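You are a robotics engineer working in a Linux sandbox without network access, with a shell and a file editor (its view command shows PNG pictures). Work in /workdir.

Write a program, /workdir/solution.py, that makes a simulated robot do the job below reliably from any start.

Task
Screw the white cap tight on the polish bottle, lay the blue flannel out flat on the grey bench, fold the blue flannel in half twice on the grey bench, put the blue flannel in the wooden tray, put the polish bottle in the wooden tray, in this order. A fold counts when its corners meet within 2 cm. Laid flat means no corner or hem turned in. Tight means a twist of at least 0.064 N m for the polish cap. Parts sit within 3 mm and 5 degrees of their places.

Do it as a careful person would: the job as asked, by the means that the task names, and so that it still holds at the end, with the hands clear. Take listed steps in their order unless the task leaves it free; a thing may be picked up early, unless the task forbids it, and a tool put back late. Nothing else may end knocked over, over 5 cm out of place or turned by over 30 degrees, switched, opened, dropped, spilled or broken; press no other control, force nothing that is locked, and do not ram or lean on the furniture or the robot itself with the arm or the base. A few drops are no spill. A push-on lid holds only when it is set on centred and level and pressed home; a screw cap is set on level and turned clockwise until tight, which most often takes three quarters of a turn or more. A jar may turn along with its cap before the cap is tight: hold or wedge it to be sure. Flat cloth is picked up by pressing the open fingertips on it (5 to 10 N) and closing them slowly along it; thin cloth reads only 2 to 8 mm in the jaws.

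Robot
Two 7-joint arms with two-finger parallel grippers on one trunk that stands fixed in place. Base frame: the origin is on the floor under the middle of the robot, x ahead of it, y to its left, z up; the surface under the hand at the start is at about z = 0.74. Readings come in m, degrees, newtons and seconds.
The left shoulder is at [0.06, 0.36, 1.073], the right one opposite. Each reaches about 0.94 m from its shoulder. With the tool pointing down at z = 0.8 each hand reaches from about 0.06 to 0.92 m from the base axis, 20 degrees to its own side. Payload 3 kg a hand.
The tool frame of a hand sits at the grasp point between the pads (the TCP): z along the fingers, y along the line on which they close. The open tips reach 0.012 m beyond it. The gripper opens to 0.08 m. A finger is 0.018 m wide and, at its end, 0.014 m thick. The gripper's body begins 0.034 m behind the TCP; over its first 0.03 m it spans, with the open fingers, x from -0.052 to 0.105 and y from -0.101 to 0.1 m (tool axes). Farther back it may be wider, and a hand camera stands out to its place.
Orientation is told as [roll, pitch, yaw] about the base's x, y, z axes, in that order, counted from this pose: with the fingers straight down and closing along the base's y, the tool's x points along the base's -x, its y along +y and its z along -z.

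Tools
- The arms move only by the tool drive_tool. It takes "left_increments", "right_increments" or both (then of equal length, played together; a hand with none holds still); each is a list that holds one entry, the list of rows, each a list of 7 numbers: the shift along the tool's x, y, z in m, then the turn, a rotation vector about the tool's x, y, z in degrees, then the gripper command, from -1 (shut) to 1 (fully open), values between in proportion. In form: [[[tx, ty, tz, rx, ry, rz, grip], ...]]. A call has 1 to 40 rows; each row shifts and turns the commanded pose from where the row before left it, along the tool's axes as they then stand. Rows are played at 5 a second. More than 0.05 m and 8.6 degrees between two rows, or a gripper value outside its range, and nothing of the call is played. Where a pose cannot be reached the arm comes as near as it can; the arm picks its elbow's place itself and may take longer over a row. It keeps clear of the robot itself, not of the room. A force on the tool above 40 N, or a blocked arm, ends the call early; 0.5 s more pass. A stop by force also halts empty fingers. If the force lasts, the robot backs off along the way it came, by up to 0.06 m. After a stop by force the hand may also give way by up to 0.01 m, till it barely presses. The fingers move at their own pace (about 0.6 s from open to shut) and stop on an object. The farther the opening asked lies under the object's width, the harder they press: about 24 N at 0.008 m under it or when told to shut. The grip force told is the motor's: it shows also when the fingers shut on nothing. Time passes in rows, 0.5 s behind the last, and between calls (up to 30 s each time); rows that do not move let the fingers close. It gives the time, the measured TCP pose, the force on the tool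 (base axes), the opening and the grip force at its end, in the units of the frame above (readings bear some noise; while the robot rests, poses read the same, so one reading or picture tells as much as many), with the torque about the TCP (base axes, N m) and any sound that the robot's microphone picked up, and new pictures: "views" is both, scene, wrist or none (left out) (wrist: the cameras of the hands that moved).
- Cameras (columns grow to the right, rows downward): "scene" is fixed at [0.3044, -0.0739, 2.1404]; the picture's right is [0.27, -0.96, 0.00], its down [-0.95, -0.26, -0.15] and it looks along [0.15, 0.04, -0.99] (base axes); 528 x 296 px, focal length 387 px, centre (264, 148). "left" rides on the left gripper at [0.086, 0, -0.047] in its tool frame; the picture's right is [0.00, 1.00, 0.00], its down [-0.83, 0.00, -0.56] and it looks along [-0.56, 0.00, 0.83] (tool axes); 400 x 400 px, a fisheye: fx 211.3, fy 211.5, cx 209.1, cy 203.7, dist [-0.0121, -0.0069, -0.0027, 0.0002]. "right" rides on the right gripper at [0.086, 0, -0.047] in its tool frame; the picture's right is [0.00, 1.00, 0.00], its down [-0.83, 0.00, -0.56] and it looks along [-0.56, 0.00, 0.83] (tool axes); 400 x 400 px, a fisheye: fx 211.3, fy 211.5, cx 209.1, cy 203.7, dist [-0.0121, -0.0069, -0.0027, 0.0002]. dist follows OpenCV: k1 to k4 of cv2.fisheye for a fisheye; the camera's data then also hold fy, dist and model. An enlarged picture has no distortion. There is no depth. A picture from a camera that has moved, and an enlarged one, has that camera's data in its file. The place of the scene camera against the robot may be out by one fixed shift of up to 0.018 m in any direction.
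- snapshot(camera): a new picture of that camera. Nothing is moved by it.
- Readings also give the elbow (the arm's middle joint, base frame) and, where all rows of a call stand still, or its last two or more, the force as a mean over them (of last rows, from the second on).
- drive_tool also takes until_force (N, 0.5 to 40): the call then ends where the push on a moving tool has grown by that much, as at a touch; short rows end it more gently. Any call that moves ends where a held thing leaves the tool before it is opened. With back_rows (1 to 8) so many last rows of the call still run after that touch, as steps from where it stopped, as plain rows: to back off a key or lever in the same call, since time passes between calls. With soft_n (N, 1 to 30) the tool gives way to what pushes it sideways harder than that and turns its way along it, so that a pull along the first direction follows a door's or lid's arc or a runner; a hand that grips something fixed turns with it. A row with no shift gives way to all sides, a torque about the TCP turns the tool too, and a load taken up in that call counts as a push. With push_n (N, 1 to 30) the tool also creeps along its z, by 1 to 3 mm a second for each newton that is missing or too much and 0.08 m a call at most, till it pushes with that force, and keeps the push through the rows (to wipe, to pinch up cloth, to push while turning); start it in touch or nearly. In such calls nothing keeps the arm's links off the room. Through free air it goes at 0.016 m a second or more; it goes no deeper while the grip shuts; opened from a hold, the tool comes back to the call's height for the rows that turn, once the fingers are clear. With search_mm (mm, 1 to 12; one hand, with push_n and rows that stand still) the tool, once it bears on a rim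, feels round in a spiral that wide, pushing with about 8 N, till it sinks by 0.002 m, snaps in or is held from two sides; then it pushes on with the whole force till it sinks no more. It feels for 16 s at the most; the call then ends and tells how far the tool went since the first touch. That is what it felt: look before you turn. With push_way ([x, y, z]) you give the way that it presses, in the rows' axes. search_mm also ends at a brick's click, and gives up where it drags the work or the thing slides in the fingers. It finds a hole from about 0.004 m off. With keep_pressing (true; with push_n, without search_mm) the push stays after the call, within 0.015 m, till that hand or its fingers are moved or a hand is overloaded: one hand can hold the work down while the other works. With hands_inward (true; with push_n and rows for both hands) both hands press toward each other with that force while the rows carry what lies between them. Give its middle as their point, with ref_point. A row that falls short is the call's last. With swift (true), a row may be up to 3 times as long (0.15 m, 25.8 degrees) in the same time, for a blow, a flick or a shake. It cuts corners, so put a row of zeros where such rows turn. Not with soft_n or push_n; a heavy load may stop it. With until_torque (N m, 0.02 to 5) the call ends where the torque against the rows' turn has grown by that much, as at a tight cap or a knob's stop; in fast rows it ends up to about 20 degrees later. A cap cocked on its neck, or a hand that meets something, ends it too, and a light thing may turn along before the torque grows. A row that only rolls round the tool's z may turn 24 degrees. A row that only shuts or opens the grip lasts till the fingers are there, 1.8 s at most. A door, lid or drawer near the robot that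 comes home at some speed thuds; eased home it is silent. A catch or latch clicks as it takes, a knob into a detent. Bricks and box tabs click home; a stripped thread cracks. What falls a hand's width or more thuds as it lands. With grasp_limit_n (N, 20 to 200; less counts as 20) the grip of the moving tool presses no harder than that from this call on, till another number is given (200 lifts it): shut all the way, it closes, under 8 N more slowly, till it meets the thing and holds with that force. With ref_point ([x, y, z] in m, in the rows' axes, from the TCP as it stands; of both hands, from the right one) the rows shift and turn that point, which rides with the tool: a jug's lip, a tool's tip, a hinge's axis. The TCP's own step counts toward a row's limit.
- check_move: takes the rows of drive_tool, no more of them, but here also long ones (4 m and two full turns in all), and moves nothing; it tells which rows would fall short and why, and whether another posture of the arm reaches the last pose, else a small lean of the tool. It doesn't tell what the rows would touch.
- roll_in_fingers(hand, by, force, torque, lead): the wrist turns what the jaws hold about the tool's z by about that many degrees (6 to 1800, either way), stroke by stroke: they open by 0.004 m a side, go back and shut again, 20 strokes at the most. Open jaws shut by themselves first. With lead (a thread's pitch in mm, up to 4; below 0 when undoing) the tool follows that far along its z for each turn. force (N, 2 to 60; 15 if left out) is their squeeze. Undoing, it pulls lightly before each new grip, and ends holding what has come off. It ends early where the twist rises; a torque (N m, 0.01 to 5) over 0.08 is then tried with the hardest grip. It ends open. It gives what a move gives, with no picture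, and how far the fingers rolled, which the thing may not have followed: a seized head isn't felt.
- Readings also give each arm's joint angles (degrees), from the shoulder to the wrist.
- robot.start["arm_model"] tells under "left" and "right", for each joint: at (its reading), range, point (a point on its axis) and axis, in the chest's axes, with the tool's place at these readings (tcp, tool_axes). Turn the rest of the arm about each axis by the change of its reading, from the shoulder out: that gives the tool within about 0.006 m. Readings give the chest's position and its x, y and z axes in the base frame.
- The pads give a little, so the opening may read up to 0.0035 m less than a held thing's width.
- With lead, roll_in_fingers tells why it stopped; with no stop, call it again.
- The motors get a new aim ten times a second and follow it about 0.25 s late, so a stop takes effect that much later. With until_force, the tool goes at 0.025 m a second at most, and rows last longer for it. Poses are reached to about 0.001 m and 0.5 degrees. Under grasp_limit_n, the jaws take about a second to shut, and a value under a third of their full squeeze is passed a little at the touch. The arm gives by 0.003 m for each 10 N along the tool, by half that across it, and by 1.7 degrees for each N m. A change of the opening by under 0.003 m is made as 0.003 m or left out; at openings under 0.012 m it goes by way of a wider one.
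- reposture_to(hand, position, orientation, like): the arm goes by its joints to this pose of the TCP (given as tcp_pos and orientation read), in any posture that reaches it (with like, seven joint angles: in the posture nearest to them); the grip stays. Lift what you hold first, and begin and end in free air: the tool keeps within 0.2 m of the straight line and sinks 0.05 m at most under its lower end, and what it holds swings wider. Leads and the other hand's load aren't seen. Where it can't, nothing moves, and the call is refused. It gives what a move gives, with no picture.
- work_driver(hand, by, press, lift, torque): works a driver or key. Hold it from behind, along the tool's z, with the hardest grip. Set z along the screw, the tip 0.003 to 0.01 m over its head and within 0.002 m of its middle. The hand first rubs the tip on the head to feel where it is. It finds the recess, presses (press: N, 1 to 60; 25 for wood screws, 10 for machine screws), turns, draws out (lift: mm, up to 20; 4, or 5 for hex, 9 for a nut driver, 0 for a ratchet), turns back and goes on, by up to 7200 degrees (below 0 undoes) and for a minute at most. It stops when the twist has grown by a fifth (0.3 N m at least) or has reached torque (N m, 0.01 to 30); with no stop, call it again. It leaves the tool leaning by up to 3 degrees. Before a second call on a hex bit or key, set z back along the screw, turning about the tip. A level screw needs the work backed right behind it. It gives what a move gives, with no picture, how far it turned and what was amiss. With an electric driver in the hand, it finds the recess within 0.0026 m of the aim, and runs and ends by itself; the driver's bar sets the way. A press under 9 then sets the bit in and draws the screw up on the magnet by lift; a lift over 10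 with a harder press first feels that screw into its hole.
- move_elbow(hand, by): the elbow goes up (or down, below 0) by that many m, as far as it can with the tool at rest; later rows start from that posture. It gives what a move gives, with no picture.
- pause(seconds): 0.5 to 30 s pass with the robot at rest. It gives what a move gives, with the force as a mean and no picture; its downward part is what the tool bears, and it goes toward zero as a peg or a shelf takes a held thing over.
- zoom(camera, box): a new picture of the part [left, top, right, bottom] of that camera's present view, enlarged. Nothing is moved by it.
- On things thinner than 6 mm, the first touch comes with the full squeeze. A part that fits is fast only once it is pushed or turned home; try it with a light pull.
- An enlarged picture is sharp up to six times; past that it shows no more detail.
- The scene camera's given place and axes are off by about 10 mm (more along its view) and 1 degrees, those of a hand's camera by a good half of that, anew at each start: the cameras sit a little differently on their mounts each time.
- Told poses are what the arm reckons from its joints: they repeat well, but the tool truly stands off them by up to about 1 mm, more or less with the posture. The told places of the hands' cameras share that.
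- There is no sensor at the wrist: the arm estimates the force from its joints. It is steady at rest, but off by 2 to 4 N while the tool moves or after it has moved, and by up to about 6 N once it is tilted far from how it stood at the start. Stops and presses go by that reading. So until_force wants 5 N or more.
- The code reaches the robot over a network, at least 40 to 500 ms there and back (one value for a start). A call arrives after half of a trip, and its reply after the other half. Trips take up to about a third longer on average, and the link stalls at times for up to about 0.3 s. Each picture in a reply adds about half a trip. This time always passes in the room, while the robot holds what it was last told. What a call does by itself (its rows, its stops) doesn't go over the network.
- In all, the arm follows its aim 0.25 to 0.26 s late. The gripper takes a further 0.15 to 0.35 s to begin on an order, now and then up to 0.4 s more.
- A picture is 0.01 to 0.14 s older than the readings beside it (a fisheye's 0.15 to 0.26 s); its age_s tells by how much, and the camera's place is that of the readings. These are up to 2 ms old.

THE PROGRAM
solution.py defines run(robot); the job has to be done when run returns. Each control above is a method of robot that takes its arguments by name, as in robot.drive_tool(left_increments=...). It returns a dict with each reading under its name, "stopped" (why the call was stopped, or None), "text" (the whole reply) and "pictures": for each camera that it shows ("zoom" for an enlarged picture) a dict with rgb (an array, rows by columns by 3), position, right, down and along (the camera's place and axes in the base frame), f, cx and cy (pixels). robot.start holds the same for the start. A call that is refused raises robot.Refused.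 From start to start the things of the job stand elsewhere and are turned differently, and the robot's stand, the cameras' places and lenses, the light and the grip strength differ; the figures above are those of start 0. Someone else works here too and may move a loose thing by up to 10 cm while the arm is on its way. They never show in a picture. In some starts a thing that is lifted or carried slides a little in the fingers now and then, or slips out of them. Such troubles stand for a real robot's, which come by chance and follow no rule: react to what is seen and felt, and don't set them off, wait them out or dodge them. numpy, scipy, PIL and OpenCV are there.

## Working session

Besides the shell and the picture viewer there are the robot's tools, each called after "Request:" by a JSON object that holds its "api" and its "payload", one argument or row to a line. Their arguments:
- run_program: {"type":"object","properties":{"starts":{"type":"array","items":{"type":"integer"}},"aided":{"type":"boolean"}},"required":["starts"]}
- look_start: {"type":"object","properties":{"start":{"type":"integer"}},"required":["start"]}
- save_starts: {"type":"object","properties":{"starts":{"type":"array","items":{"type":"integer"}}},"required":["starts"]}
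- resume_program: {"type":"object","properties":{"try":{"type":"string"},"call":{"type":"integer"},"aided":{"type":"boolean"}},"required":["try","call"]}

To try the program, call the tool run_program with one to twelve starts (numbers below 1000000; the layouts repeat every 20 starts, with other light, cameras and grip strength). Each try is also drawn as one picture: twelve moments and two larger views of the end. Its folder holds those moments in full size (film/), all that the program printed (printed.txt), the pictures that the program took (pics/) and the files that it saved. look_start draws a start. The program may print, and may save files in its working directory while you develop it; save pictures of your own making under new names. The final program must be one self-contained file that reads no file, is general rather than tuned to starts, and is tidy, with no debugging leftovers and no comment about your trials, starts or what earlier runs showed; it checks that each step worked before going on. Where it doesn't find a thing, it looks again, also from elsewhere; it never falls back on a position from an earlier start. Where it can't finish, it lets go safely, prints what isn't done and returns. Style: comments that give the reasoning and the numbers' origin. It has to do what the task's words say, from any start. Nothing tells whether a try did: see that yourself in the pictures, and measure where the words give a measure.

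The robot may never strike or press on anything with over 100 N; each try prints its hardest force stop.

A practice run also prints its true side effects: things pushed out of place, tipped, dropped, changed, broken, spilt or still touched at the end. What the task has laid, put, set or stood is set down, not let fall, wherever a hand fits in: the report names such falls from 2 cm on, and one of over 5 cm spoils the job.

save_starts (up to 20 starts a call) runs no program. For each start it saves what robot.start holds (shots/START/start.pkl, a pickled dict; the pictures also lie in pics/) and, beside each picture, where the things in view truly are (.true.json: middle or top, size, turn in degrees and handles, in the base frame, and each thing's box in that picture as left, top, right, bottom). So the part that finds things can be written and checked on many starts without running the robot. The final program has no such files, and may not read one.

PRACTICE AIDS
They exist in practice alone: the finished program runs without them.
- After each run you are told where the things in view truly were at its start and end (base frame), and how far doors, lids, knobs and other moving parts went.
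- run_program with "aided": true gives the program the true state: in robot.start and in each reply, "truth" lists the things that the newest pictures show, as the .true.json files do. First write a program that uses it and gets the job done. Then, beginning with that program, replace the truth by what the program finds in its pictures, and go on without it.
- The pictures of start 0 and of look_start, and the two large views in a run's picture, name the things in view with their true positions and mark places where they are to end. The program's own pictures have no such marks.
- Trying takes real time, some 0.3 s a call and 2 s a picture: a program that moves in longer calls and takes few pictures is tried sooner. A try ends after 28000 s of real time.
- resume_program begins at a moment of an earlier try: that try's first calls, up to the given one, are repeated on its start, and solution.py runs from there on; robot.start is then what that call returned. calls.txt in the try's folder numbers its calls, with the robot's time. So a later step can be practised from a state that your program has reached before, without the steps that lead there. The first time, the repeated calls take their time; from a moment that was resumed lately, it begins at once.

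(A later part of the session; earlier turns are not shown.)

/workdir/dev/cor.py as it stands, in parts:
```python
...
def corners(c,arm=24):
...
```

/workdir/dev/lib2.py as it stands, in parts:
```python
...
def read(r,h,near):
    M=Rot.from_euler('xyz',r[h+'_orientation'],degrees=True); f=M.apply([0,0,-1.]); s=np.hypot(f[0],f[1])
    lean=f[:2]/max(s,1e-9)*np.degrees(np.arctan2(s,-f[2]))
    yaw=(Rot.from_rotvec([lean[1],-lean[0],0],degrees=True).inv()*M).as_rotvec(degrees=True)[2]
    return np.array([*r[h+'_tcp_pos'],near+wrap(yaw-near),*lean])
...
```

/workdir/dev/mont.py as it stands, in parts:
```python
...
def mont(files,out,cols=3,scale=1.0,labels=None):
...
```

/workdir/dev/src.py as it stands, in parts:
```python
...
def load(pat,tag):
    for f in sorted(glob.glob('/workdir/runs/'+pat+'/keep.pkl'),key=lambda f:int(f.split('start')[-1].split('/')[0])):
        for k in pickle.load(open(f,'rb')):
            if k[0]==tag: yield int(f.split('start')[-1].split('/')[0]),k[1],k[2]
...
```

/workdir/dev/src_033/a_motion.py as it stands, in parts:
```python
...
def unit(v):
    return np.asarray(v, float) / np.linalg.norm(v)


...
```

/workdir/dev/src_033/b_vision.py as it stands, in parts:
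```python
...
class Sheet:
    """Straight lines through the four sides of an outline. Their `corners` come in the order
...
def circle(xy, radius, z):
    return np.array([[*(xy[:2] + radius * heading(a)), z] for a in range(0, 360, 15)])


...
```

View /workdir/dev/m.png

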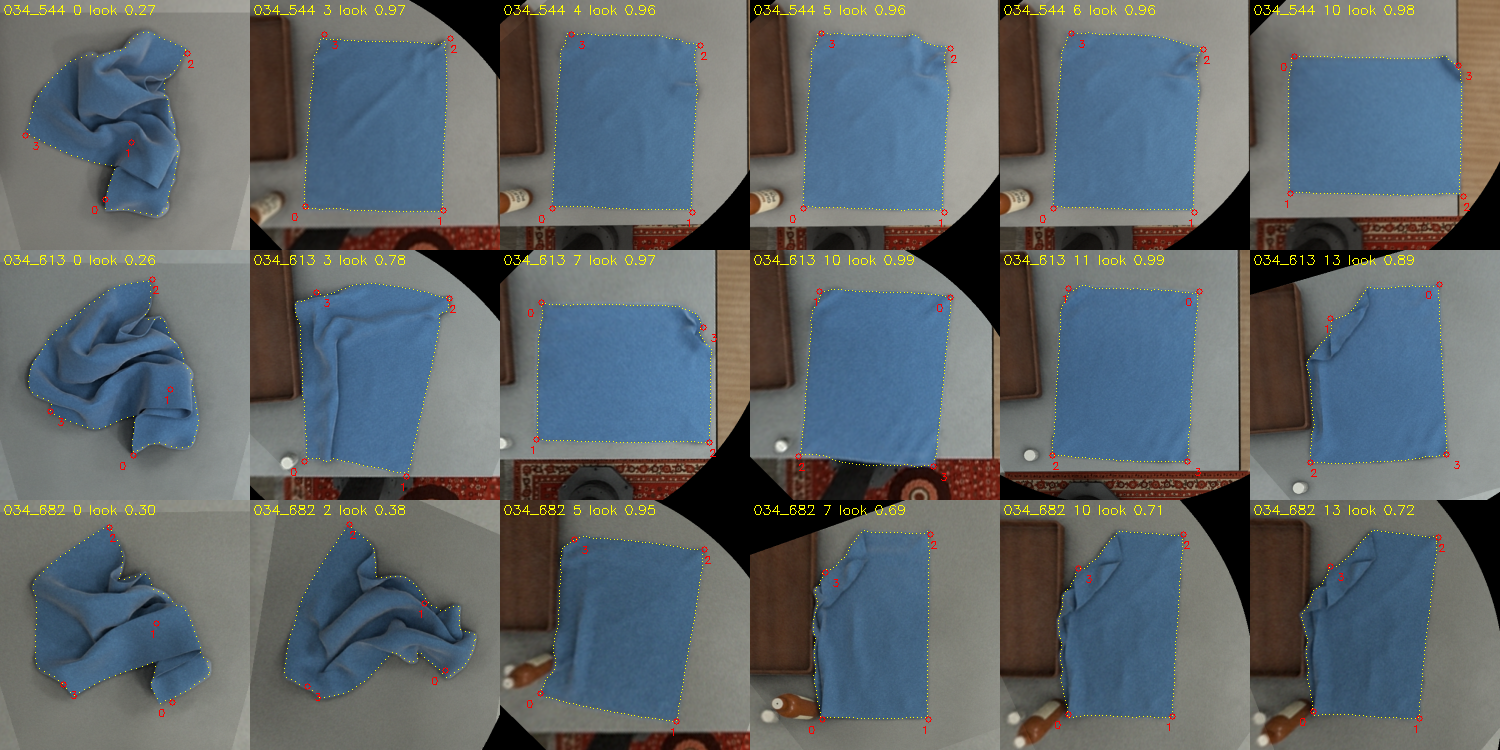

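```bash
cd /workdir; cat dev/src.py; cat > dev/t12.py <<'EOF'
exec(open('/workdir/dev/src.py').read())
ims=[];L=[];seen=set()
for s,(rgb,org,out),T in load('03[134]*','look'):
    f=T['blue flannel']
    if f['lies_open']<0.6 or out is None: continue
    sh=Sheet(out)
    if abs(sh.width-.311)>0.015: continue
    C=np.array(f['own_corners'])
    for k in (2,3):
        key=(s,k,tuple(np.round(C[:,:2].mean(0),2)))
        if sh.gaps[k]<0.0105 or sh.gaps[k]>0.04 or key in seen: continue
        seen.add(key); g=sh.corners[k]; i=np.linalg.norm(C[:,:2]-g,axis=1).argmin(); way=unit(sh.middle-g)
        c=(g+0.022*way-org)*1000; x,y=int(c[0])-35,int(c[1])-35
        p=np.pad(rgb,((60,60),(60,60),(0,0)))[y+60:y+130,x+60:x+130]; im=cv2.resize(np.ascontiguousarray(p[:,:,::-1].transpose(1,0,2)[::-1,::-1]),None,fx=2.4,fy=2.4,interpolation=cv2.INTER_CUBIC)
        q=(C[i,:2]-org)*1000-[x,y]; cv2.circle(im,(int((70-q[1])*2.4),int((70-q[0])*2.4)),2,(0,0,255),-1)
        ims.append(im); L.append('%s g%d d%d z%d'%(s,1000*sh.gaps[k],1000*(C[i,:2]-g)@way,1000*C[i,2]-740))
mont(ims,'/workdir/dev/m.png',9,1,L)
EOF
python3 dev/t12.py
```

```text
import glob
for f in sorted(glob.glob('/workdir/src/*.py')): exec(open(f).read())
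def keep(*a): pass
import pickle,sys; sys.path.insert(0,'/workdir/dev'); from mont import mont
def load(pat,tag):
    for f in sorted(glob.glob('/workdir/runs/'+pat+'/keep.pkl'),key=lambda f:int(f.split('start')[-1].split('/')[0])):
        for k in pickle.load(open(f,'rb')):
            if k[0]==tag: yield int(f.split('start')[-1].split('/')[0]),k[1],k[2]
def top(plan): return np.ascontiguousarray(np.clip(plan.rgb,0,255).astype('u1')[:,:,::-1].transpose(1,0,2)[::-1,::-1])
```

View /workdir/dev/m.png

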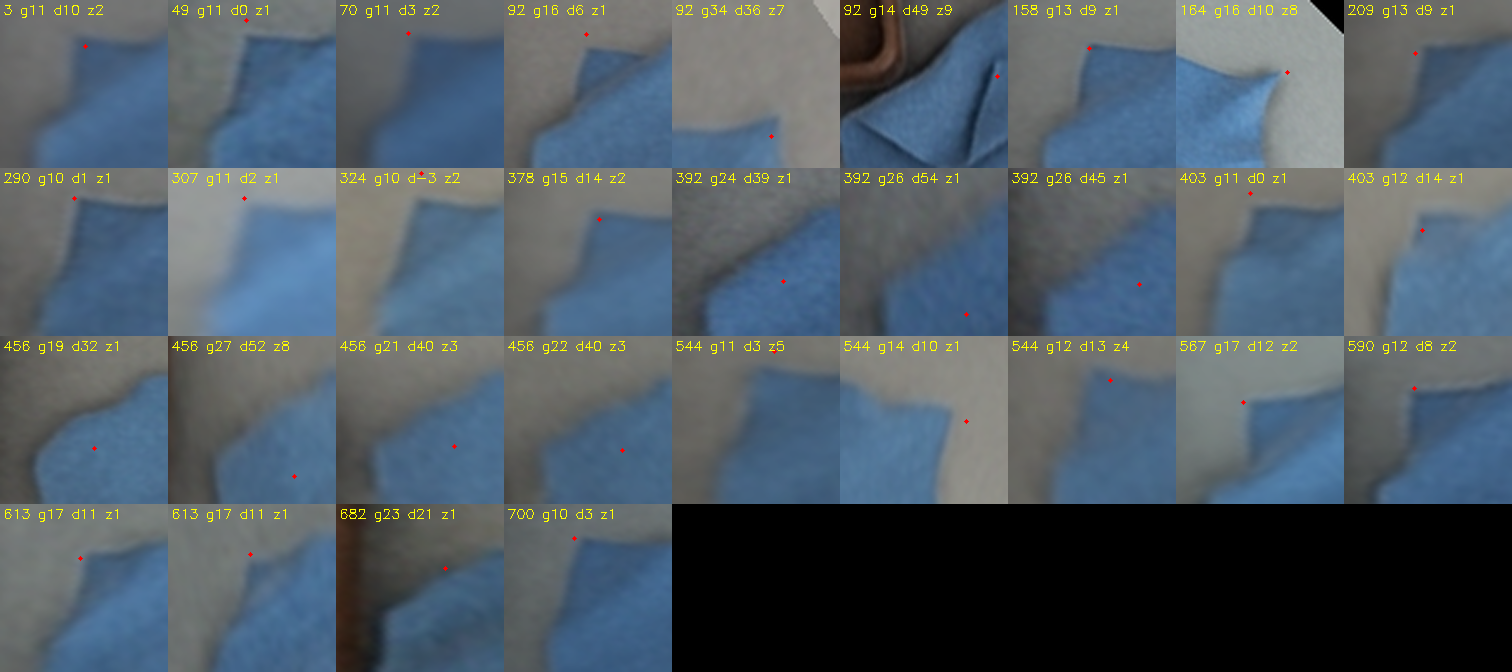

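```bash
cd /workdir; ls runs/033_start290 | grep -v jpg; grep -nE "^cal|# mount|^S fold1" runs/033_start290/log.txt | cut -c1-330; grep -B5 "^S fold1" runs/033_start290/log.txt | cut -c1-200; sed -n '1,3p;72,84p' runs/033_start290/calls.txt | cut -c1-150
```

```text
calls.txt
film
film.png
keep.pkl
log.txt
pics
printed.txt
solution.py
7:cal {'left': [-1.0, 2.9, -3.3, 3.3, -1.0, -3.9], 'right': [-9.4, -3.1, 4.4, 0.3, -0.6, 1.3]} {'left': array([ 0.01315594, -0.04186106], dtype=float32), 'right': array([-0.00114202, -0.02210569], dtype=float32)}
73:# mount [-9.3, -3.0, 4.7, 2.4, -3.3, 0.5] 3.4 [[-1.0, -3.0], [-2.0, 3.0], [3.0, 3.0], [-4.0, 11.0]]
87:S fold1 [[0.348, -0.388, 0.741], [0.661, -0.401, 0.742], [0.672, -0.392, 0.741], [0.358, -0.381, 0.741]] 0.5 0.758 sides [0.313, 0.014, 0.314, 0.012]
69 drape:943 t164+4.9(20) l[0.376, -0.206, 0.766][-11, -1, -4] w2.9 F[1, 0, 1] r[0.655, -0.225, 0.766][-9, -1, 177] w2.3 F[0, 0, -1]  
S down [[0.348, -0.388, 0.741], [0.661, -0.401, 0.742], [0.672, -0.392, 0.741], [0.358, -0.381, 0.741]] 0.48 0.769 sides [0.313, 0.014, 0.314, 0.012]
70 fold_once:971 t166+2.7(8) l[0.377, -0.206, 0.879][-11, -1, -4] w29.9 F[0, 0, 1] r[0.654, -0.225, 0.879][-9, -1, 177] w30.2 F[0, 0, -2]  
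71 park:651 t170+3.9(4) l[0.378, 0.33, 1.002][0, 0, -4] w29.9 F[1, 2, 1]  
72 survey:623 t173+2.5(3) r[0.501, -0.312, 1.115][0, 0, 176] w30.2 F[-1, 0, -1]  
S fold1 [[0.348, -0.388, 0.741], [0.661, -0.401, 0.742], [0.672, -0.392, 0.741], [0.358, -0.381, 0.741]] 0.5 0.758 sides [0.313, 0.014, 0.314, 0.012]
1 1.8 s drive_tool
2 3.3 s drive_tool
3 5.4 s drive_tool
72 172.8 s drive_tool
73 173.1 s zoom
74 179.8 s drive_tool
75 180.9 s drive_tool
76 183.9 s drive_tool
77 187.2 s drive_tool
78 188.3 s drive_tool
79 190.1 s drive_tool
80 193.8 s drive_tool
81 194.9 s drive_tool
82 197.7 s drive_tool
83 206.2 s drive_tool
84 207.2 s drive_tool
```

```bash
cd /workdir; ls; wc -l src/*.py dev/*.py; cat dev/mk.sh; cat src/a_motion.py
```

```text
dev
pics
runs
shots
solution.py
src
start0
   191 src/a_motion.py
   361 src/b_vision.py
   564 src/c_cloth.py
     8 dev/acc.py
    43 dev/ba.py
    38 dev/cal.py
    58 dev/cor.py
    18 dev/exp.py
   101 dev/exp029.py
    39 dev/exp030.py
    29 dev/exp_fold_conv.py
    43 dev/exp_mid1.py
    24 dev/flat9.py
     9 dev/fs.py
    31 dev/hook.py
    17 dev/keeps.py
    13 dev/lay.py
    59 dev/lib0.py
    62 dev/lib1.py
    94 dev/lib2.py
    11 dev/looks.py
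    11 dev/looks_all.py
    82 dev/mock.py
    14 dev/mont.py
    17 dev/names.py
    16 dev/ov.py
    34 dev/pair.py
    16 dev/pm.py
    13 dev/site0.py
     9 dev/src.py
    14 dev/st.py
     9 dev/t1.py
    10 dev/t10.py
    21 dev/t11.py
    17 dev/t12.py
    11 dev/t2.py
     9 dev/t3.py
    10 dev/t4.py
    14 dev/t5.py
    29 dev/t6.py
     9 dev/t7.py
     5 dev/t8.py
    14 dev/t9.py
     2 dev/var.py
    19 dev/vis.py
  2218 total
cd /workdir; cat src/a_motion.py src/b_vision.py src/c_cloth.py dev/hook.py dev/site0.py dev/exp.py > solution.py; python3 -c "import ast;ast.parse(open('solution.py').read())"
python3 dev/names.py solution.py
import cv2
import numpy as np
from scipy.ndimage import gaussian_filter1d
from scipy.optimize import least_squares
from scipy.spatial.transform import Rotation

LEFT, RIGHT = HANDS = ("left", "right")
SIDE = {LEFT: 1, RIGHT: -1}
OTHER = {LEFT: RIGHT, RIGHT: LEFT}
SHOULDER = {h: np.array([0.06, 0.36 * SIDE[h], 1.073]) for h in HANDS}
BENCH = 0.74            # height of the bench top
TIPS = 0.012            # the fingertips reach this far beyond the TCP
CLEAR = 0.88            # TCP height at which the tips pass over all loose things


class Failed(Exception):
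    """A step could not be done; the text says which."""


# ---------------------------------------------------------------- geometry

def unit(v):
    return np.asarray(v, float) / np.linalg.norm(v)


def bearing(v):
    return float(np.degrees(np.arctan2(v[1], v[0])))


def heading(angle):
    return np.array([np.cos(np.radians(angle)), np.sin(np.radians(angle))])


def leftward(v):
    return np.array([-v[1], v[0]])


def wrap(angle):
    return (angle + 180) % 360 - 180


def pose(xy, z, yaw, lean=(0, 0)):
    """A hand's pose: TCP, yaw (not wrapped, so it tells the way the wrist is wound) and
    lean (level direction in which the fingers point, times their angle from straight down)."""
    return np.array([xy[0], xy[1], z, yaw, lean[0], lean[1]], float)


def moved(q, by=(0, 0), up=0.0, z=None, yaw=None, lean=None):
    return pose(q[:2] + by, q[2] + up if z is None else z,
                q[3] if yaw is None else yaw, q[4:] if lean is None else lean)


def tool_axes(q):
    turn = (Rotation.from_rotvec([q[5], -q[4], 0], degrees=True)
            * Rotation.from_euler("z", q[3], degrees=True))
    return turn.as_matrix() @ np.diag([-1.0, 1.0, -1.0])


def outward(hand, xy):
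    return unit(np.asarray(xy)[:2] - SHOULDER[hand][:2])


def yaw_fits(hand, xy, yaw, margin=12):
    """The last joint turns from -209 to 119 degrees, counted from the arm's direction."""
    return -209 + margin <= SIDE[hand] * (yaw - bearing(outward(hand, xy))) <= 119 - margin


def stretch(hand, q):
    """From the shoulder to the wrist's middle, which by the arm model lies 0.21 m behind
    the TCP and 0.088 m beside the tool's axis."""
    axis = tool_axes(q)[:, 2]
    arm = q[:3] - 0.21 * axis - SHOULDER[hand]
    along = arm @ axis
    return np.hypot(along, np.linalg.norm(arm - along * axis) - 0.088)


def in_reach(hand, q, spare=0.008):
    """The elbow's range lets the wrist be 0.213 to 0.719 m from the shoulder."""
    return 0.213 + 2 * spare <= stretch(hand, q) <= 0.719 - spare


def reaching(hand, q, most=45, way=None):
    """The pose, leaned just so far that the arm reaches it; None if `most` degrees won't do."""
    if way is None:
        way = outward(hand, q) * (1 if stretch(hand, q) > 0.4 else -1)
    for angle in range(most + 1):
        leaned = moved(q, lean=q[4:] + angle * way)
        if in_reach(hand, leaned):
            return leaned
    return None


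def kept_over(q, height):
    """The pose, raised so far that the gripper's body and camera stay above this height."""
    corners = np.array([[x, y, z] for x, side, z in ((-0.052, 0.03, -0.034), (-0.032, 0.1, -0.034),
                                                     (0.032, 0.1, -0.034), (0.11, 0.02, -0.04))
                        for y in (-side, side)])
    return moved(q, z=max(q[2], height - (corners @ tool_axes(q)[2]).min()))


def fitting_yaw(hand, xy, yaw, near):
    """The yaw, give or take whole turns, that the wrist can take and that is nearest to `near`."""
    fits = [y for y in wrap(yaw) + np.array([-360, 0, 360]) if yaw_fits(hand, xy, y)]
    return min(fits, key=lambda y: abs(y - near), default=None)


# ---------------------------------------------------------------- motion

class Arms:
    """Drives the hands through way points: a pose, (pose, opening) or (None, opening).
    A pose that is too far or too near for the arm is leaned into its reach."""

    def __init__(self, robot):
        self.robot = robot
        self.pose, self.width = {}, {}
        self.note(robot.start)
        self.opening = {h: 0.0 if robot.start[h + "_grasp_force"] > 3 else min(0.08, self.width[h])
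                        for h in HANDS}

    def note(self, reply):
        self.reply = reply
        for hand in HANDS:
            if hand + "_tcp_pos" not in reply:
                continue
            tcp = np.array(reply[hand + "_tcp_pos"])
            turn = Rotation.from_euler("xyz", reply[hand + "_orientation"], degrees=True)
            fingers = turn.apply([0, 0, -1.0])
            level = max(np.hypot(*fingers[:2]), 1e-9)
            lean = fingers[:2] / level * np.degrees(np.arctan2(level, -fingers[2]))
            upright = Rotation.from_rotvec([lean[1], -lean[0], 0], degrees=True).inv() * turn
            wound = bearing(outward(hand, tcp)) + SIDE[hand] * reply[hand + "_joint angles"][6]
            yaw = wound + wrap(upright.as_rotvec(degrees=True)[2] - wound)
            self.pose[hand] = pose(tcp, tcp[2], yaw, lean)
            self.width[hand] = reply[hand + "_width"]
        return reply

    def rows(self, paths, step, turn):
        here = {h: self.pose[h] for h in paths}
        opening = dict(self.opening)
        rows = {h: [] for h in paths}
        for k in range(max(map(len, paths.values()))):
            way = {}
            for hand, path in paths.items():
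                point = path[min(k, len(path) - 1)]
                goal, width = point if isinstance(point, tuple) else (point, None)
                leaned = None if goal is None else reaching(hand, goal)
                way[hand] = np.zeros(6) if goal is None else (goal if leaned is None else leaned) - here[hand]
                opening[hand] = opening[hand] if width is None else width
            count = int(np.ceil(max(1, *(max(np.linalg.norm(w[:3]) / step, np.linalg.norm(w[3:]) / turn)
                                         for w in way.values()))))
            for hand in paths:
                for _ in range(count):
                    axes = tool_axes(here[hand])
                    here[hand] = here[hand] + way[hand] / count
                    spin = Rotation.from_matrix(axes.T @ tool_axes(here[hand])).as_rotvec(degrees=True)
                    shift = axes.T @ way[hand][:3] / count
                    rows[hand].append([float(v) for v in (*shift, *spin, opening[hand] / 0.04 - 1)])
        return rows

    def can(self, paths):
        """Whether the arms reach the whole way without meeting each other or the trunk."""
        rows = self.rows(paths, 0.1, 20)
        reply = self.robot.check_move(**{h + "_increments": [r[:40]] for h, r in rows.items()})
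        return "short" not in reply["text"]

    def go(self, paths, step=0.045, turn=7.5, look=False, **options):
        """True if the way was gone to its end."""
        rows = self.rows(paths, step, turn)
        if look:
            # a still row lets the arm settle, as the picture is older than the readings
            rows = {h: r + [[0.0] * 6 + r[-1][6:]] for h, r in rows.items()}
        count = len(next(iter(rows.values())))
        for first in range(0, count, 40):
            part = {h + "_increments": [r[first:first + 40]] for h, r in rows.items()}
            if look and first + 40 >= count:
                part["views"] = "wrist"
            reply = self.note(self.robot.drive_tool(**part, **options))
            for hand in paths:
                self.opening[hand] = (rows[hand][first:first + 40][-1][6] + 1) * 0.04
            if reply["stopped"] or "out of reach" in reply["text"]:
                return False
        return True

    def must(self, paths, **options):
        if not self.go(paths, **options):
            raise Blocked(self.reply["stopped"] or "a pose was out of reach")


class Blocked(Failed):
    """A move ended early."""
```

```bash
cd /workdir; cat src/b_vision.py
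```

```text
# ---------------------------------------------------------------- cameras

def project(picture, points):
    ray = np.asarray(points, float) - picture["position"]
    x, y, z = ray @ picture["right"], ray @ picture["down"], ray @ picture["along"]
    if picture.get("model") == "fisheye":
        radius = np.hypot(x, y) + 1e-12
        angle = np.arctan2(radius, z)
        scale = angle * np.polyval([*picture["dist"][::-1], 1], angle ** 2) / radius
    else:
        scale = 1 / np.maximum(z, 1e-6)
    return np.stack([picture["cx"] + picture["f"] * x * scale,
                     picture["cy"] + picture.get("fy", picture["f"]) * y * scale], -1)


def remounted(picture, error):
    """The picture with its camera shifted and turned by the mount's error, given in tool axes."""
    axes, change = picture["tool"], error - picture.get("error", 0)
    turn = Rotation.from_rotvec(axes @ change[3:]).as_matrix()
    return dict(picture, error=error, position=picture["position"] + axes @ change[:3],
                **{name: turn @ picture[name] for name in ("right", "down", "along")})


def find_pads(pictures, tcp):
    """The last picture, a point on each open pad, and the pixels at which these show.

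    The pads are the only thing that is dark in pictures from different places. The point is where
    a pad's end meets its innermost bulge, at (0.0065, +-0.0368, 0.011) in the tool frame."""
    axes = pictures[-1]["tool"]
    grey = np.max([p["rgb"].mean(2) / np.median(p["rgb"][100:300, 100:300]) for p in pictures], 0)
    grey = cv2.GaussianBlur(grey, (0, 0), 0.7)
    seen = []
    for side in (-1, 1):
        corner = project(pictures[-1], tcp + axes @ [0, side * 0.043, 0.003]).astype(int) - 45
        patch = cv2.resize(grey[corner[1]:corner[1] + 90, corner[0]:corner[0] + 90], None,
                           fx=4, fy=4, interpolation=cv2.INTER_CUBIC)
        dark = patch < 0.52 * np.percentile(patch, 4) + 0.48 * np.median(patch)
        dark = cv2.morphologyEx(dark.astype("u1"), cv2.MORPH_OPEN, disc(25))
        _, labels, stats, middles = cv2.connectedComponentsWithStats(dark)
        weight = stats[1:, cv2.CC_STAT_AREA] / (1 + ((middles[1:] - 180) ** 2).sum(1) / 100 ** 2)
        if len(weight) == 0:
            return None
        rows, columns = np.nonzero(labels == 1 + np.argmax(weight))
        if not 8000 < len(rows) < 30000:        # a pad covers about 28 x 42 px, here 4 times enlarged
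            return None
        end = np.percentile(rows, 2)
        bulge = np.percentile(columns[rows < end + 104], 50 - 48 * side)
        seen.append(corner + (np.array([bulge, end]) + 0.5) / 4 - 0.5)
    marks = tcp + np.array([[0.0065, -0.0368, 0.011], [0.0065, 0.0368, 0.011]]) @ axes.T
    return pictures[-1], marks, np.array(seen)


def fit_mount(pads, views=()):
    """The mount's error that best explains where the pads show and, in `views`, the same points
    on the bench as (picture, places). Returns it with the points' true places and the misfit."""
    spread = np.repeat([0.005, 0.009], 3)       # of the mounts: half the scene camera's, in m and radians
    known = [(pads[0], pads[1], pads[2])] if pads else []
    shown = [(picture, project(picture, on_bench(places))) for picture, places in views]

    def misfit(x):
        off = [(project(remounted(p, x[:6]), marks) - seen) / 0.7 for p, marks, seen in known]
        off += [(project(remounted(p, x[:6]), on_bench(x[6:])) - seen) / 0.4 for p, seen in shown]
        return np.concatenate([x[:6] / spread] + [part.ravel() for part in off])

    fit = least_squares(misfit, np.append(np.zeros(6), views[0][1] if views else []), x_scale=0.005)
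    return fit.x[:6], fit.x[6:].reshape(-1, 2), fit.cost


def on_bench(places, z=BENCH + 0.002):
    places = np.reshape(places, (-1, 2))
    return np.c_[places, np.full(len(places), z)]


def disc(size):
    return cv2.getStructuringElement(cv2.MORPH_ELLIPSE, (size, size))


class Plan:
    """A picture redrawn as seen from straight above, true to scale at one height."""

    def __init__(self, pictures, middle, half, z=BENCH + 0.002, grain=0.001):
        self.grain, self.z = grain, z
        self.origin = np.asarray(middle, float)[:2] - half
        size = np.round(2 * np.broadcast_to(half, 2) / grain).astype(int)
        self.xy = self.place(np.stack(np.meshgrid(np.arange(size[0]), np.arange(size[1])), -1))
        points = np.dstack([self.xy, np.full(self.xy.shape[:2], z)])
        self.rgb = np.zeros((size[1], size[0], 3), "f4")
        self.seen = np.zeros((size[1], size[0]), bool)
        for picture in pictures:
            pixel = project(picture, points).astype("f4")
            height, width = picture["rgb"].shape[:2]
            inside = (pixel > 1).all(-1) & (pixel < [width - 2, height - 2]).all(-1)
            inside &= open_view(picture, points)
            rgb = cv2.remap(picture["rgb"], pixel[..., 0], pixel[..., 1], cv2.INTER_CUBIC)
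            self.rgb[inside] = rgb[inside]
            self.seen |= inside

    def place(self, pixel):
        return self.origin + (np.asarray(pixel) + 0.5) * self.grain

    def tint(self, white):
        """Logarithms of red and of blue over green, less those of the grey bench."""
        return tints(cv2.GaussianBlur(self.rgb, (0, 0), 0.8)) - white

    def outlines(self, mask):
        """The outlines of a mask's blobs in the base frame, the largest first."""
        found = cv2.findContours(mask.astype("u1"), cv2.RETR_EXTERNAL, cv2.CHAIN_APPROX_NONE)[0]
        return [self.place(c[:, 0]) for c in sorted(found, key=cv2.contourArea, reverse=True)]


def open_view(picture, points):
    """Which points lie within the lens's circle and short of the fingers, 14 degrees below its axis."""
    ray = points - picture["position"]
    along = ray @ picture["along"]
    return (along > 0.59 * np.linalg.norm(ray, axis=-1)) & (ray @ picture["down"] < 0.25 * along)


def tints(rgb):
    level = np.log(np.asarray(rgb, "f4") + 8)
    return level[..., [0, 2]] - level[..., [1]]


def area(outline):
    return cv2.contourArea(np.asarray(outline, "f4"))


# ---------------------------------------------------------------- the flannel in pictures

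def blue_mask(plan, white):
    """The flannel is 0.75 bluer than red, so its edge lies at half that; the sheen on its
    ridges brings it down to 0.2. Teal things are no bluer than they are green."""
    tint = plan.tint(white)
    blueness = (tint[..., 1] - tint[..., 0]) * (plan.seen & (tint[..., 1] > 0.04))
    sheen = cv2.erode((blueness > 0.18).astype("u1"), disc(5))
    return cv2.morphologyEx((blueness > 0.38) | sheen, cv2.MORPH_CLOSE, disc(3))


def flannel_outline(plan, white):
    """The outline of the largest blue patch, a point each millimetre, counter-clockwise."""
    found = plan.outlines(blue_mask(plan, white))
    if not found or area(found[0]) < 0.02 ** 2:
        return None
    line = gaussian_filter1d(found[0], 1.0, axis=0, mode="wrap")
    if cv2.contourArea(line.astype("f4"), True) < 0:
        line = line[::-1]
    line = np.vstack([line, line[:1]])
    length = np.append(0, np.cumsum(np.linalg.norm(np.diff(line, axis=0), axis=1)))
    steps = np.arange(0, length[-1], 0.001)
    return np.stack([np.interp(steps, length, line[:, k]) for k in (0, 1)], 1)


BLUNT = 3.0      # the flaw from which a bend no longer passes for a corner


class Corner:
    """A corner of an outline: tip, way (unit bisector, inward), angle, index on the outline,
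    and flaw: about 1 or less for a cut corner lying flat, more for the rounded bend of a fold."""

    def __init__(self, outline, index):
        hems, bend = [], 0
        for side in (-1, 1):
            hem = outline[(index + side * np.arange(4, 25)) % len(outline)]
            middle = hem.mean(0)
            along, across = np.linalg.svd(hem - middle)[2]
            hems.append((middle, along * np.sign(along @ (middle - outline[index]))))
            bend = max(bend, np.abs((hem - middle) @ across).max())
        (a, along_a), (b, along_b) = hems
        self.tip = a + along_a * np.linalg.lstsq(np.c_[along_a, -along_b], b - a, rcond=None)[0][0]
        self.way = unit(along_a + along_b)
        self.angle = np.degrees(np.arccos(np.clip(along_a @ along_b, -1, 1)))
        self.index = index
        blunt = np.linalg.norm(outline - self.tip, axis=1).min()
        self.flaw = abs(self.angle - 90) / 25 + bend / 0.001 + max(0, blunt - 0.002) / 0.002


def corners_of(outline, arm=12, widest=135):
    """Where the outline bends outward by more than 45 degrees within `arm` millimetres."""
    back, ahead = np.roll(outline, arm, 0) - outline, np.roll(outline, -arm, 0) - outline
    cross = ahead[:, 0] * back[:, 1] - ahead[:, 1] * back[:, 0]
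    angle = np.degrees(np.arctan2(cross, (back * ahead).sum(1))) % 360
    sharpest = np.min([np.roll(angle, k) for k in range(-arm, arm + 1)], 0)
    return [Corner(outline, i) for i in np.nonzero((angle < widest) & (angle == sharpest))[0]]


def holds_on(outline, point):
    """The places to pinch: corners, blunt bends, under which a corner is often tucked, and
    the place nearest to a point."""
    found = [c for c in corners_of(outline) if c.flaw < BLUNT]
    nearest = np.linalg.norm(outline - point, axis=1).argmin()
    for bend in corners_of(outline, 40) + [Corner(outline, nearest)]:
        tip = outline[bend.index]
        if all(np.linalg.norm(c.tip - tip) > 0.035 for c in found):
            bend.tip, bend.flaw = tip, BLUNT
            bend.way = leftward(unit(outline[(bend.index + 25) % len(outline)] - outline[bend.index - 25]))
            found.append(bend)
    return found


class Sheet:
    """Straight lines through the four sides of an outline. Their `corners` come in the order
    near left, near right, far right, far left; `gaps` tells how far the cloth stays off each,
    and `dent` how far it strays from the lines elsewhere."""

    def __init__(self, outline):
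        box = cv2.boxPoints(cv2.minAreaRect(outline.astype("f4"))).astype(float)
        box = box[np.argsort([(bearing(p - box.mean(0)) - 90) % 360 for p in box])]
        sides = np.roll(box, -1, 0) - box
        depths = np.array([(outline - a) @ leftward(unit(side)) for a, side in zip(box, sides)])
        normals, offsets = [], []
        for k, (a, side) in enumerate(zip(box, sides)):
            hem = outline[(depths.argmin(0) == k) & (np.abs((outline - a) @ side / (side @ side) - 0.5) < 0.38)]
            line = [*unit(side), *a]
            if len(hem) > 20:
                line = cv2.fitLine((1000 * hem).astype("f4"), cv2.DIST_HUBER, 0, 0.01, 0.01).ravel() / [1, 1, 1000, 1000]
            normals.append(leftward(line[:2]))
            offsets.append(normals[-1] @ line[2:])
        normals, offsets = np.array(normals), np.array(offsets)
        self.place(np.array([np.linalg.lstsq(normals[[k - 1, k]], offsets[[k - 1, k]], rcond=None)[0]
                             for k in range(4)]))
        to_corners = np.linalg.norm(outline[:, None] - self.corners, axis=-1)
        self.gaps = to_corners.min(0)
        self.dent = np.abs(outline @ normals.T - offsets).min(1)[to_corners.min(1) > 0.05].max(initial=0)
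        self.outline = outline

    def place(self, corners):
        self.corners, self.middle = corners, corners.mean(0)
        lengthwise = (corners[2] + corners[3] - corners[0] - corners[1]) / 2
        self.ahead, self.length = unit(lengthwise), np.linalg.norm(lengthwise)
        self.left = leftward(self.ahead)
        self.width = (corners[0] + corners[3] - corners[1] - corners[2]) @ self.left / 2


def edge_along(outline, point, way):
    """Where the outline is met on going from `point` along `way`, over a fingertip's width."""
    ahead, aside = ((outline - point) @ np.c_[way, leftward(way)]).T
    met = ahead[(np.abs(aside) < 0.008) & (ahead > 0)]
    if len(met) == 0:
        raise Failed("an edge of the flannel is not to be seen")
    return point + way * np.median(met[met < met.min() + 0.015])


# ---------------------------------------------------------------- the hard things in pictures

TRAY = np.array([0.32, 0.235])      # outside; its rim is 0.025 high and 0.005 thick
RIM, FLOOR = BENCH + 0.025, BENCH + 0.005
CAP_RADIUS, CAP_HEIGHT = 0.0125, 0.017
NECK = BENCH + 0.1055               # the white insert in the bottle's mouth, 0.0165 across
CAPPED = BENCH + 0.108              # the top of the cap once it is screwed down
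BOTTLE_RADIUS = 0.021


def grey_mask(plan, white):
    """The bare bench: no tint, and neither much darker nor much lighter than most of it."""
    level = cv2.GaussianBlur(plan.rgb.mean(2), (0, 0), 0.8)
    plain = plan.seen & (np.abs(plan.tint(white)).max(2) < 0.07)
    usual = np.percentile(level[plain], 60) if plain.any() else 1
    return plain & (level > 0.55 * usual) & (level < 1.35 * usual)


def front_edge(picture, white):
    """The x of the bench's front edge, where the largest grey patch ends toward the robot."""
    plan = Plan([picture], (0.42, picture["position"][1]), (0.27, 0.2), z=BENCH, grain=0.002)
    grey = cv2.morphologyEx(grey_mask(plan, white).astype("u1"), cv2.MORPH_OPEN, disc(9))
    _, labels, stats, _ = cv2.connectedComponentsWithStats(grey)
    bench = labels == 1 + np.argmax(stats[1:, cv2.CC_STAT_AREA])
    return plan.origin[0] + plan.grain * np.median(bench.argmax(1)[bench.any(1)])


class Tray:
    """`along` points down its length, away from the robot, and `across` to its left."""

    def __init__(self, middle, yaw):
        self.middle, self.along, self.across = np.array(middle), heading(yaw), heading(yaw + 90)
        self.right = self.at(0, -TRAY[1] / 2)[1] - TRAY[0] / 2 * abs(self.along[1])

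    def at(self, along, across):
        return self.middle + along * self.along + across * self.across

    def local(self, points):
        return (np.asarray(points) - self.middle) @ np.c_[self.along, self.across]

    def outside(self, points):
        return (np.abs(self.local(points)) - TRAY / 2).max(-1)


def find_tray(picture, white):
    """Fits the tray's outline to a dark brown patch: red 0.37 over green, where the light
    wood of the next bench has 0.17. The flannel may lie in it."""
    plan = Plan([picture], (0.7, picture["position"][1]), (0.38, 0.5), z=RIM, grain=0.002)
    tint = plan.tint(white)
    brown = plan.seen & (tint[..., 0] > 0.24) & (tint[..., 1] < -0.1)
    inner = cv2.erode(plan.seen.astype("u1"), disc(7))
    for outline in plan.outlines(cv2.morphologyEx(brown.astype("u1"), cv2.MORPH_CLOSE, disc(3)))[:3]:
        column, row = ((outline - plan.origin) / plan.grain).astype(int).T
        edge = outline[inner[row, column] > 0]
        middle, _, yaw = cv2.minAreaRect(outline.astype("f4"))
        if len(edge) < 150:
            continue
        fit = least_squares(lambda p: Tray(p[:2], p[2]).outside(edge) + 0.001, [*middle, (yaw + 45) % 90 - 45],
                            loss="cauchy", f_scale=0.004, x_scale=[0.01, 0.01, 3])
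        tray = Tray(fit.x[:2], fit.x[2])
        on_rim = tray.local(edge[np.abs(fit.fun) < 0.008])
        if len(on_rim) > 0.5 * len(edge) and np.all(np.ptp(on_rim, axis=0) > (0.1, 0.21)):
            return tray
    return None


def white_discs(picture, white, middle, half, z, radius):
    """Middles of white discs of this radius at this height, the clearest first. A third of
    the rim may be faint, since a cap's white wall adjoins its top on the camera's side."""
    plan = Plan([picture], middle, half, z, 0.0005 if half < 0.08 else 0.001)
    level = cv2.GaussianBlur(np.log(np.maximum(plan.rgb[..., 2], 0) + 8), (0, 0), 0.7)
    ways = heading(np.arange(0, 360, 15)).T

    def ring(image, size):
        return np.array([cv2.warpAffine(image, np.c_[np.eye(2), -way * size / plan.grain], image.shape[::-1])
                         for way in ways])

    score = np.sort(ring(level, radius - 0.003) - ring(level, radius + 0.003), 0)[8]
    plain = (plan.seen & (np.abs(plan.tint(white)).max(2) < 0.12)).astype("f4")
    score *= (ring(plain, radius / 2).mean(0) > 0.8) & (ring(plan.seen.astype("f4"), radius + 0.004).min(0) > 0.9)
    steps = ring(level, radius - 0.001) - ring(level, radius + 0.001)
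    near = int(0.007 / plan.grain)
    peaks = np.argwhere((score > 0.1) & (score == cv2.dilate(score, disc(3 * near | 1))))
    found = []
    for row, column in sorted(peaks, key=lambda p: -score[tuple(p)]):
        part = np.s_[row - near:row + near + 1, column - near:column + near + 1]
        free = ways @ unit(plan.xy[row, column] - picture["position"][:2]) > -0.3
        fit = np.tanh(steps[free][(np.s_[:], *part)] / 0.3).mean(0)
        weight = np.maximum(fit - 0.85 * fit.max(), 1e-6)
        found.append(np.average(plan.xy[part].reshape(-1, 2), 0, weight.ravel()))
    return found


def colours_at(picture, white, points):
    pixel = project(picture, points).astype("f4")[None]
    return tints(cv2.remap(picture["rgb"], pixel[..., 0], pixel[..., 1], cv2.INTER_LINEAR)[0]) - white


def circle(xy, radius, z):
    return np.array([[*(xy[:2] + radius * heading(a)), z] for a in range(0, 360, 15)])


def find_bottle(picture, white, middle, half, capped):
    """The bottle is a white top over an amber shoulder, 1.0 redder than blue; the tray has 0.6."""
    z, radius = (CAPPED, CAP_RADIUS) if capped else (NECK, 0.0082)
    for xy in white_discs(picture, white, middle, half, z, radius):
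        tint = colours_at(picture, white, circle(xy, 0.017, BENCH + 0.075))
        if np.mean((tint[:, 0] - tint[:, 1] > 0.72) & (tint[:, 1] < -0.25)) > 0.5:
            return xy
    return None


def find_caps(picture, white, middle, half):
    """White discs with plain bench round them."""
    for xy in white_discs(picture, white, middle, half, BENCH + CAP_HEIGHT, CAP_RADIUS):
        plain = [np.mean(np.abs(colours_at(picture, white, circle(xy, radius, z))).max(1) < 0.12)
                 for radius, z in ((0.017, BENCH + CAP_HEIGHT), (0.03, BENCH))]
        if plain[0] > 0.8 and plain[1] > 0.5:
            yield xy
```

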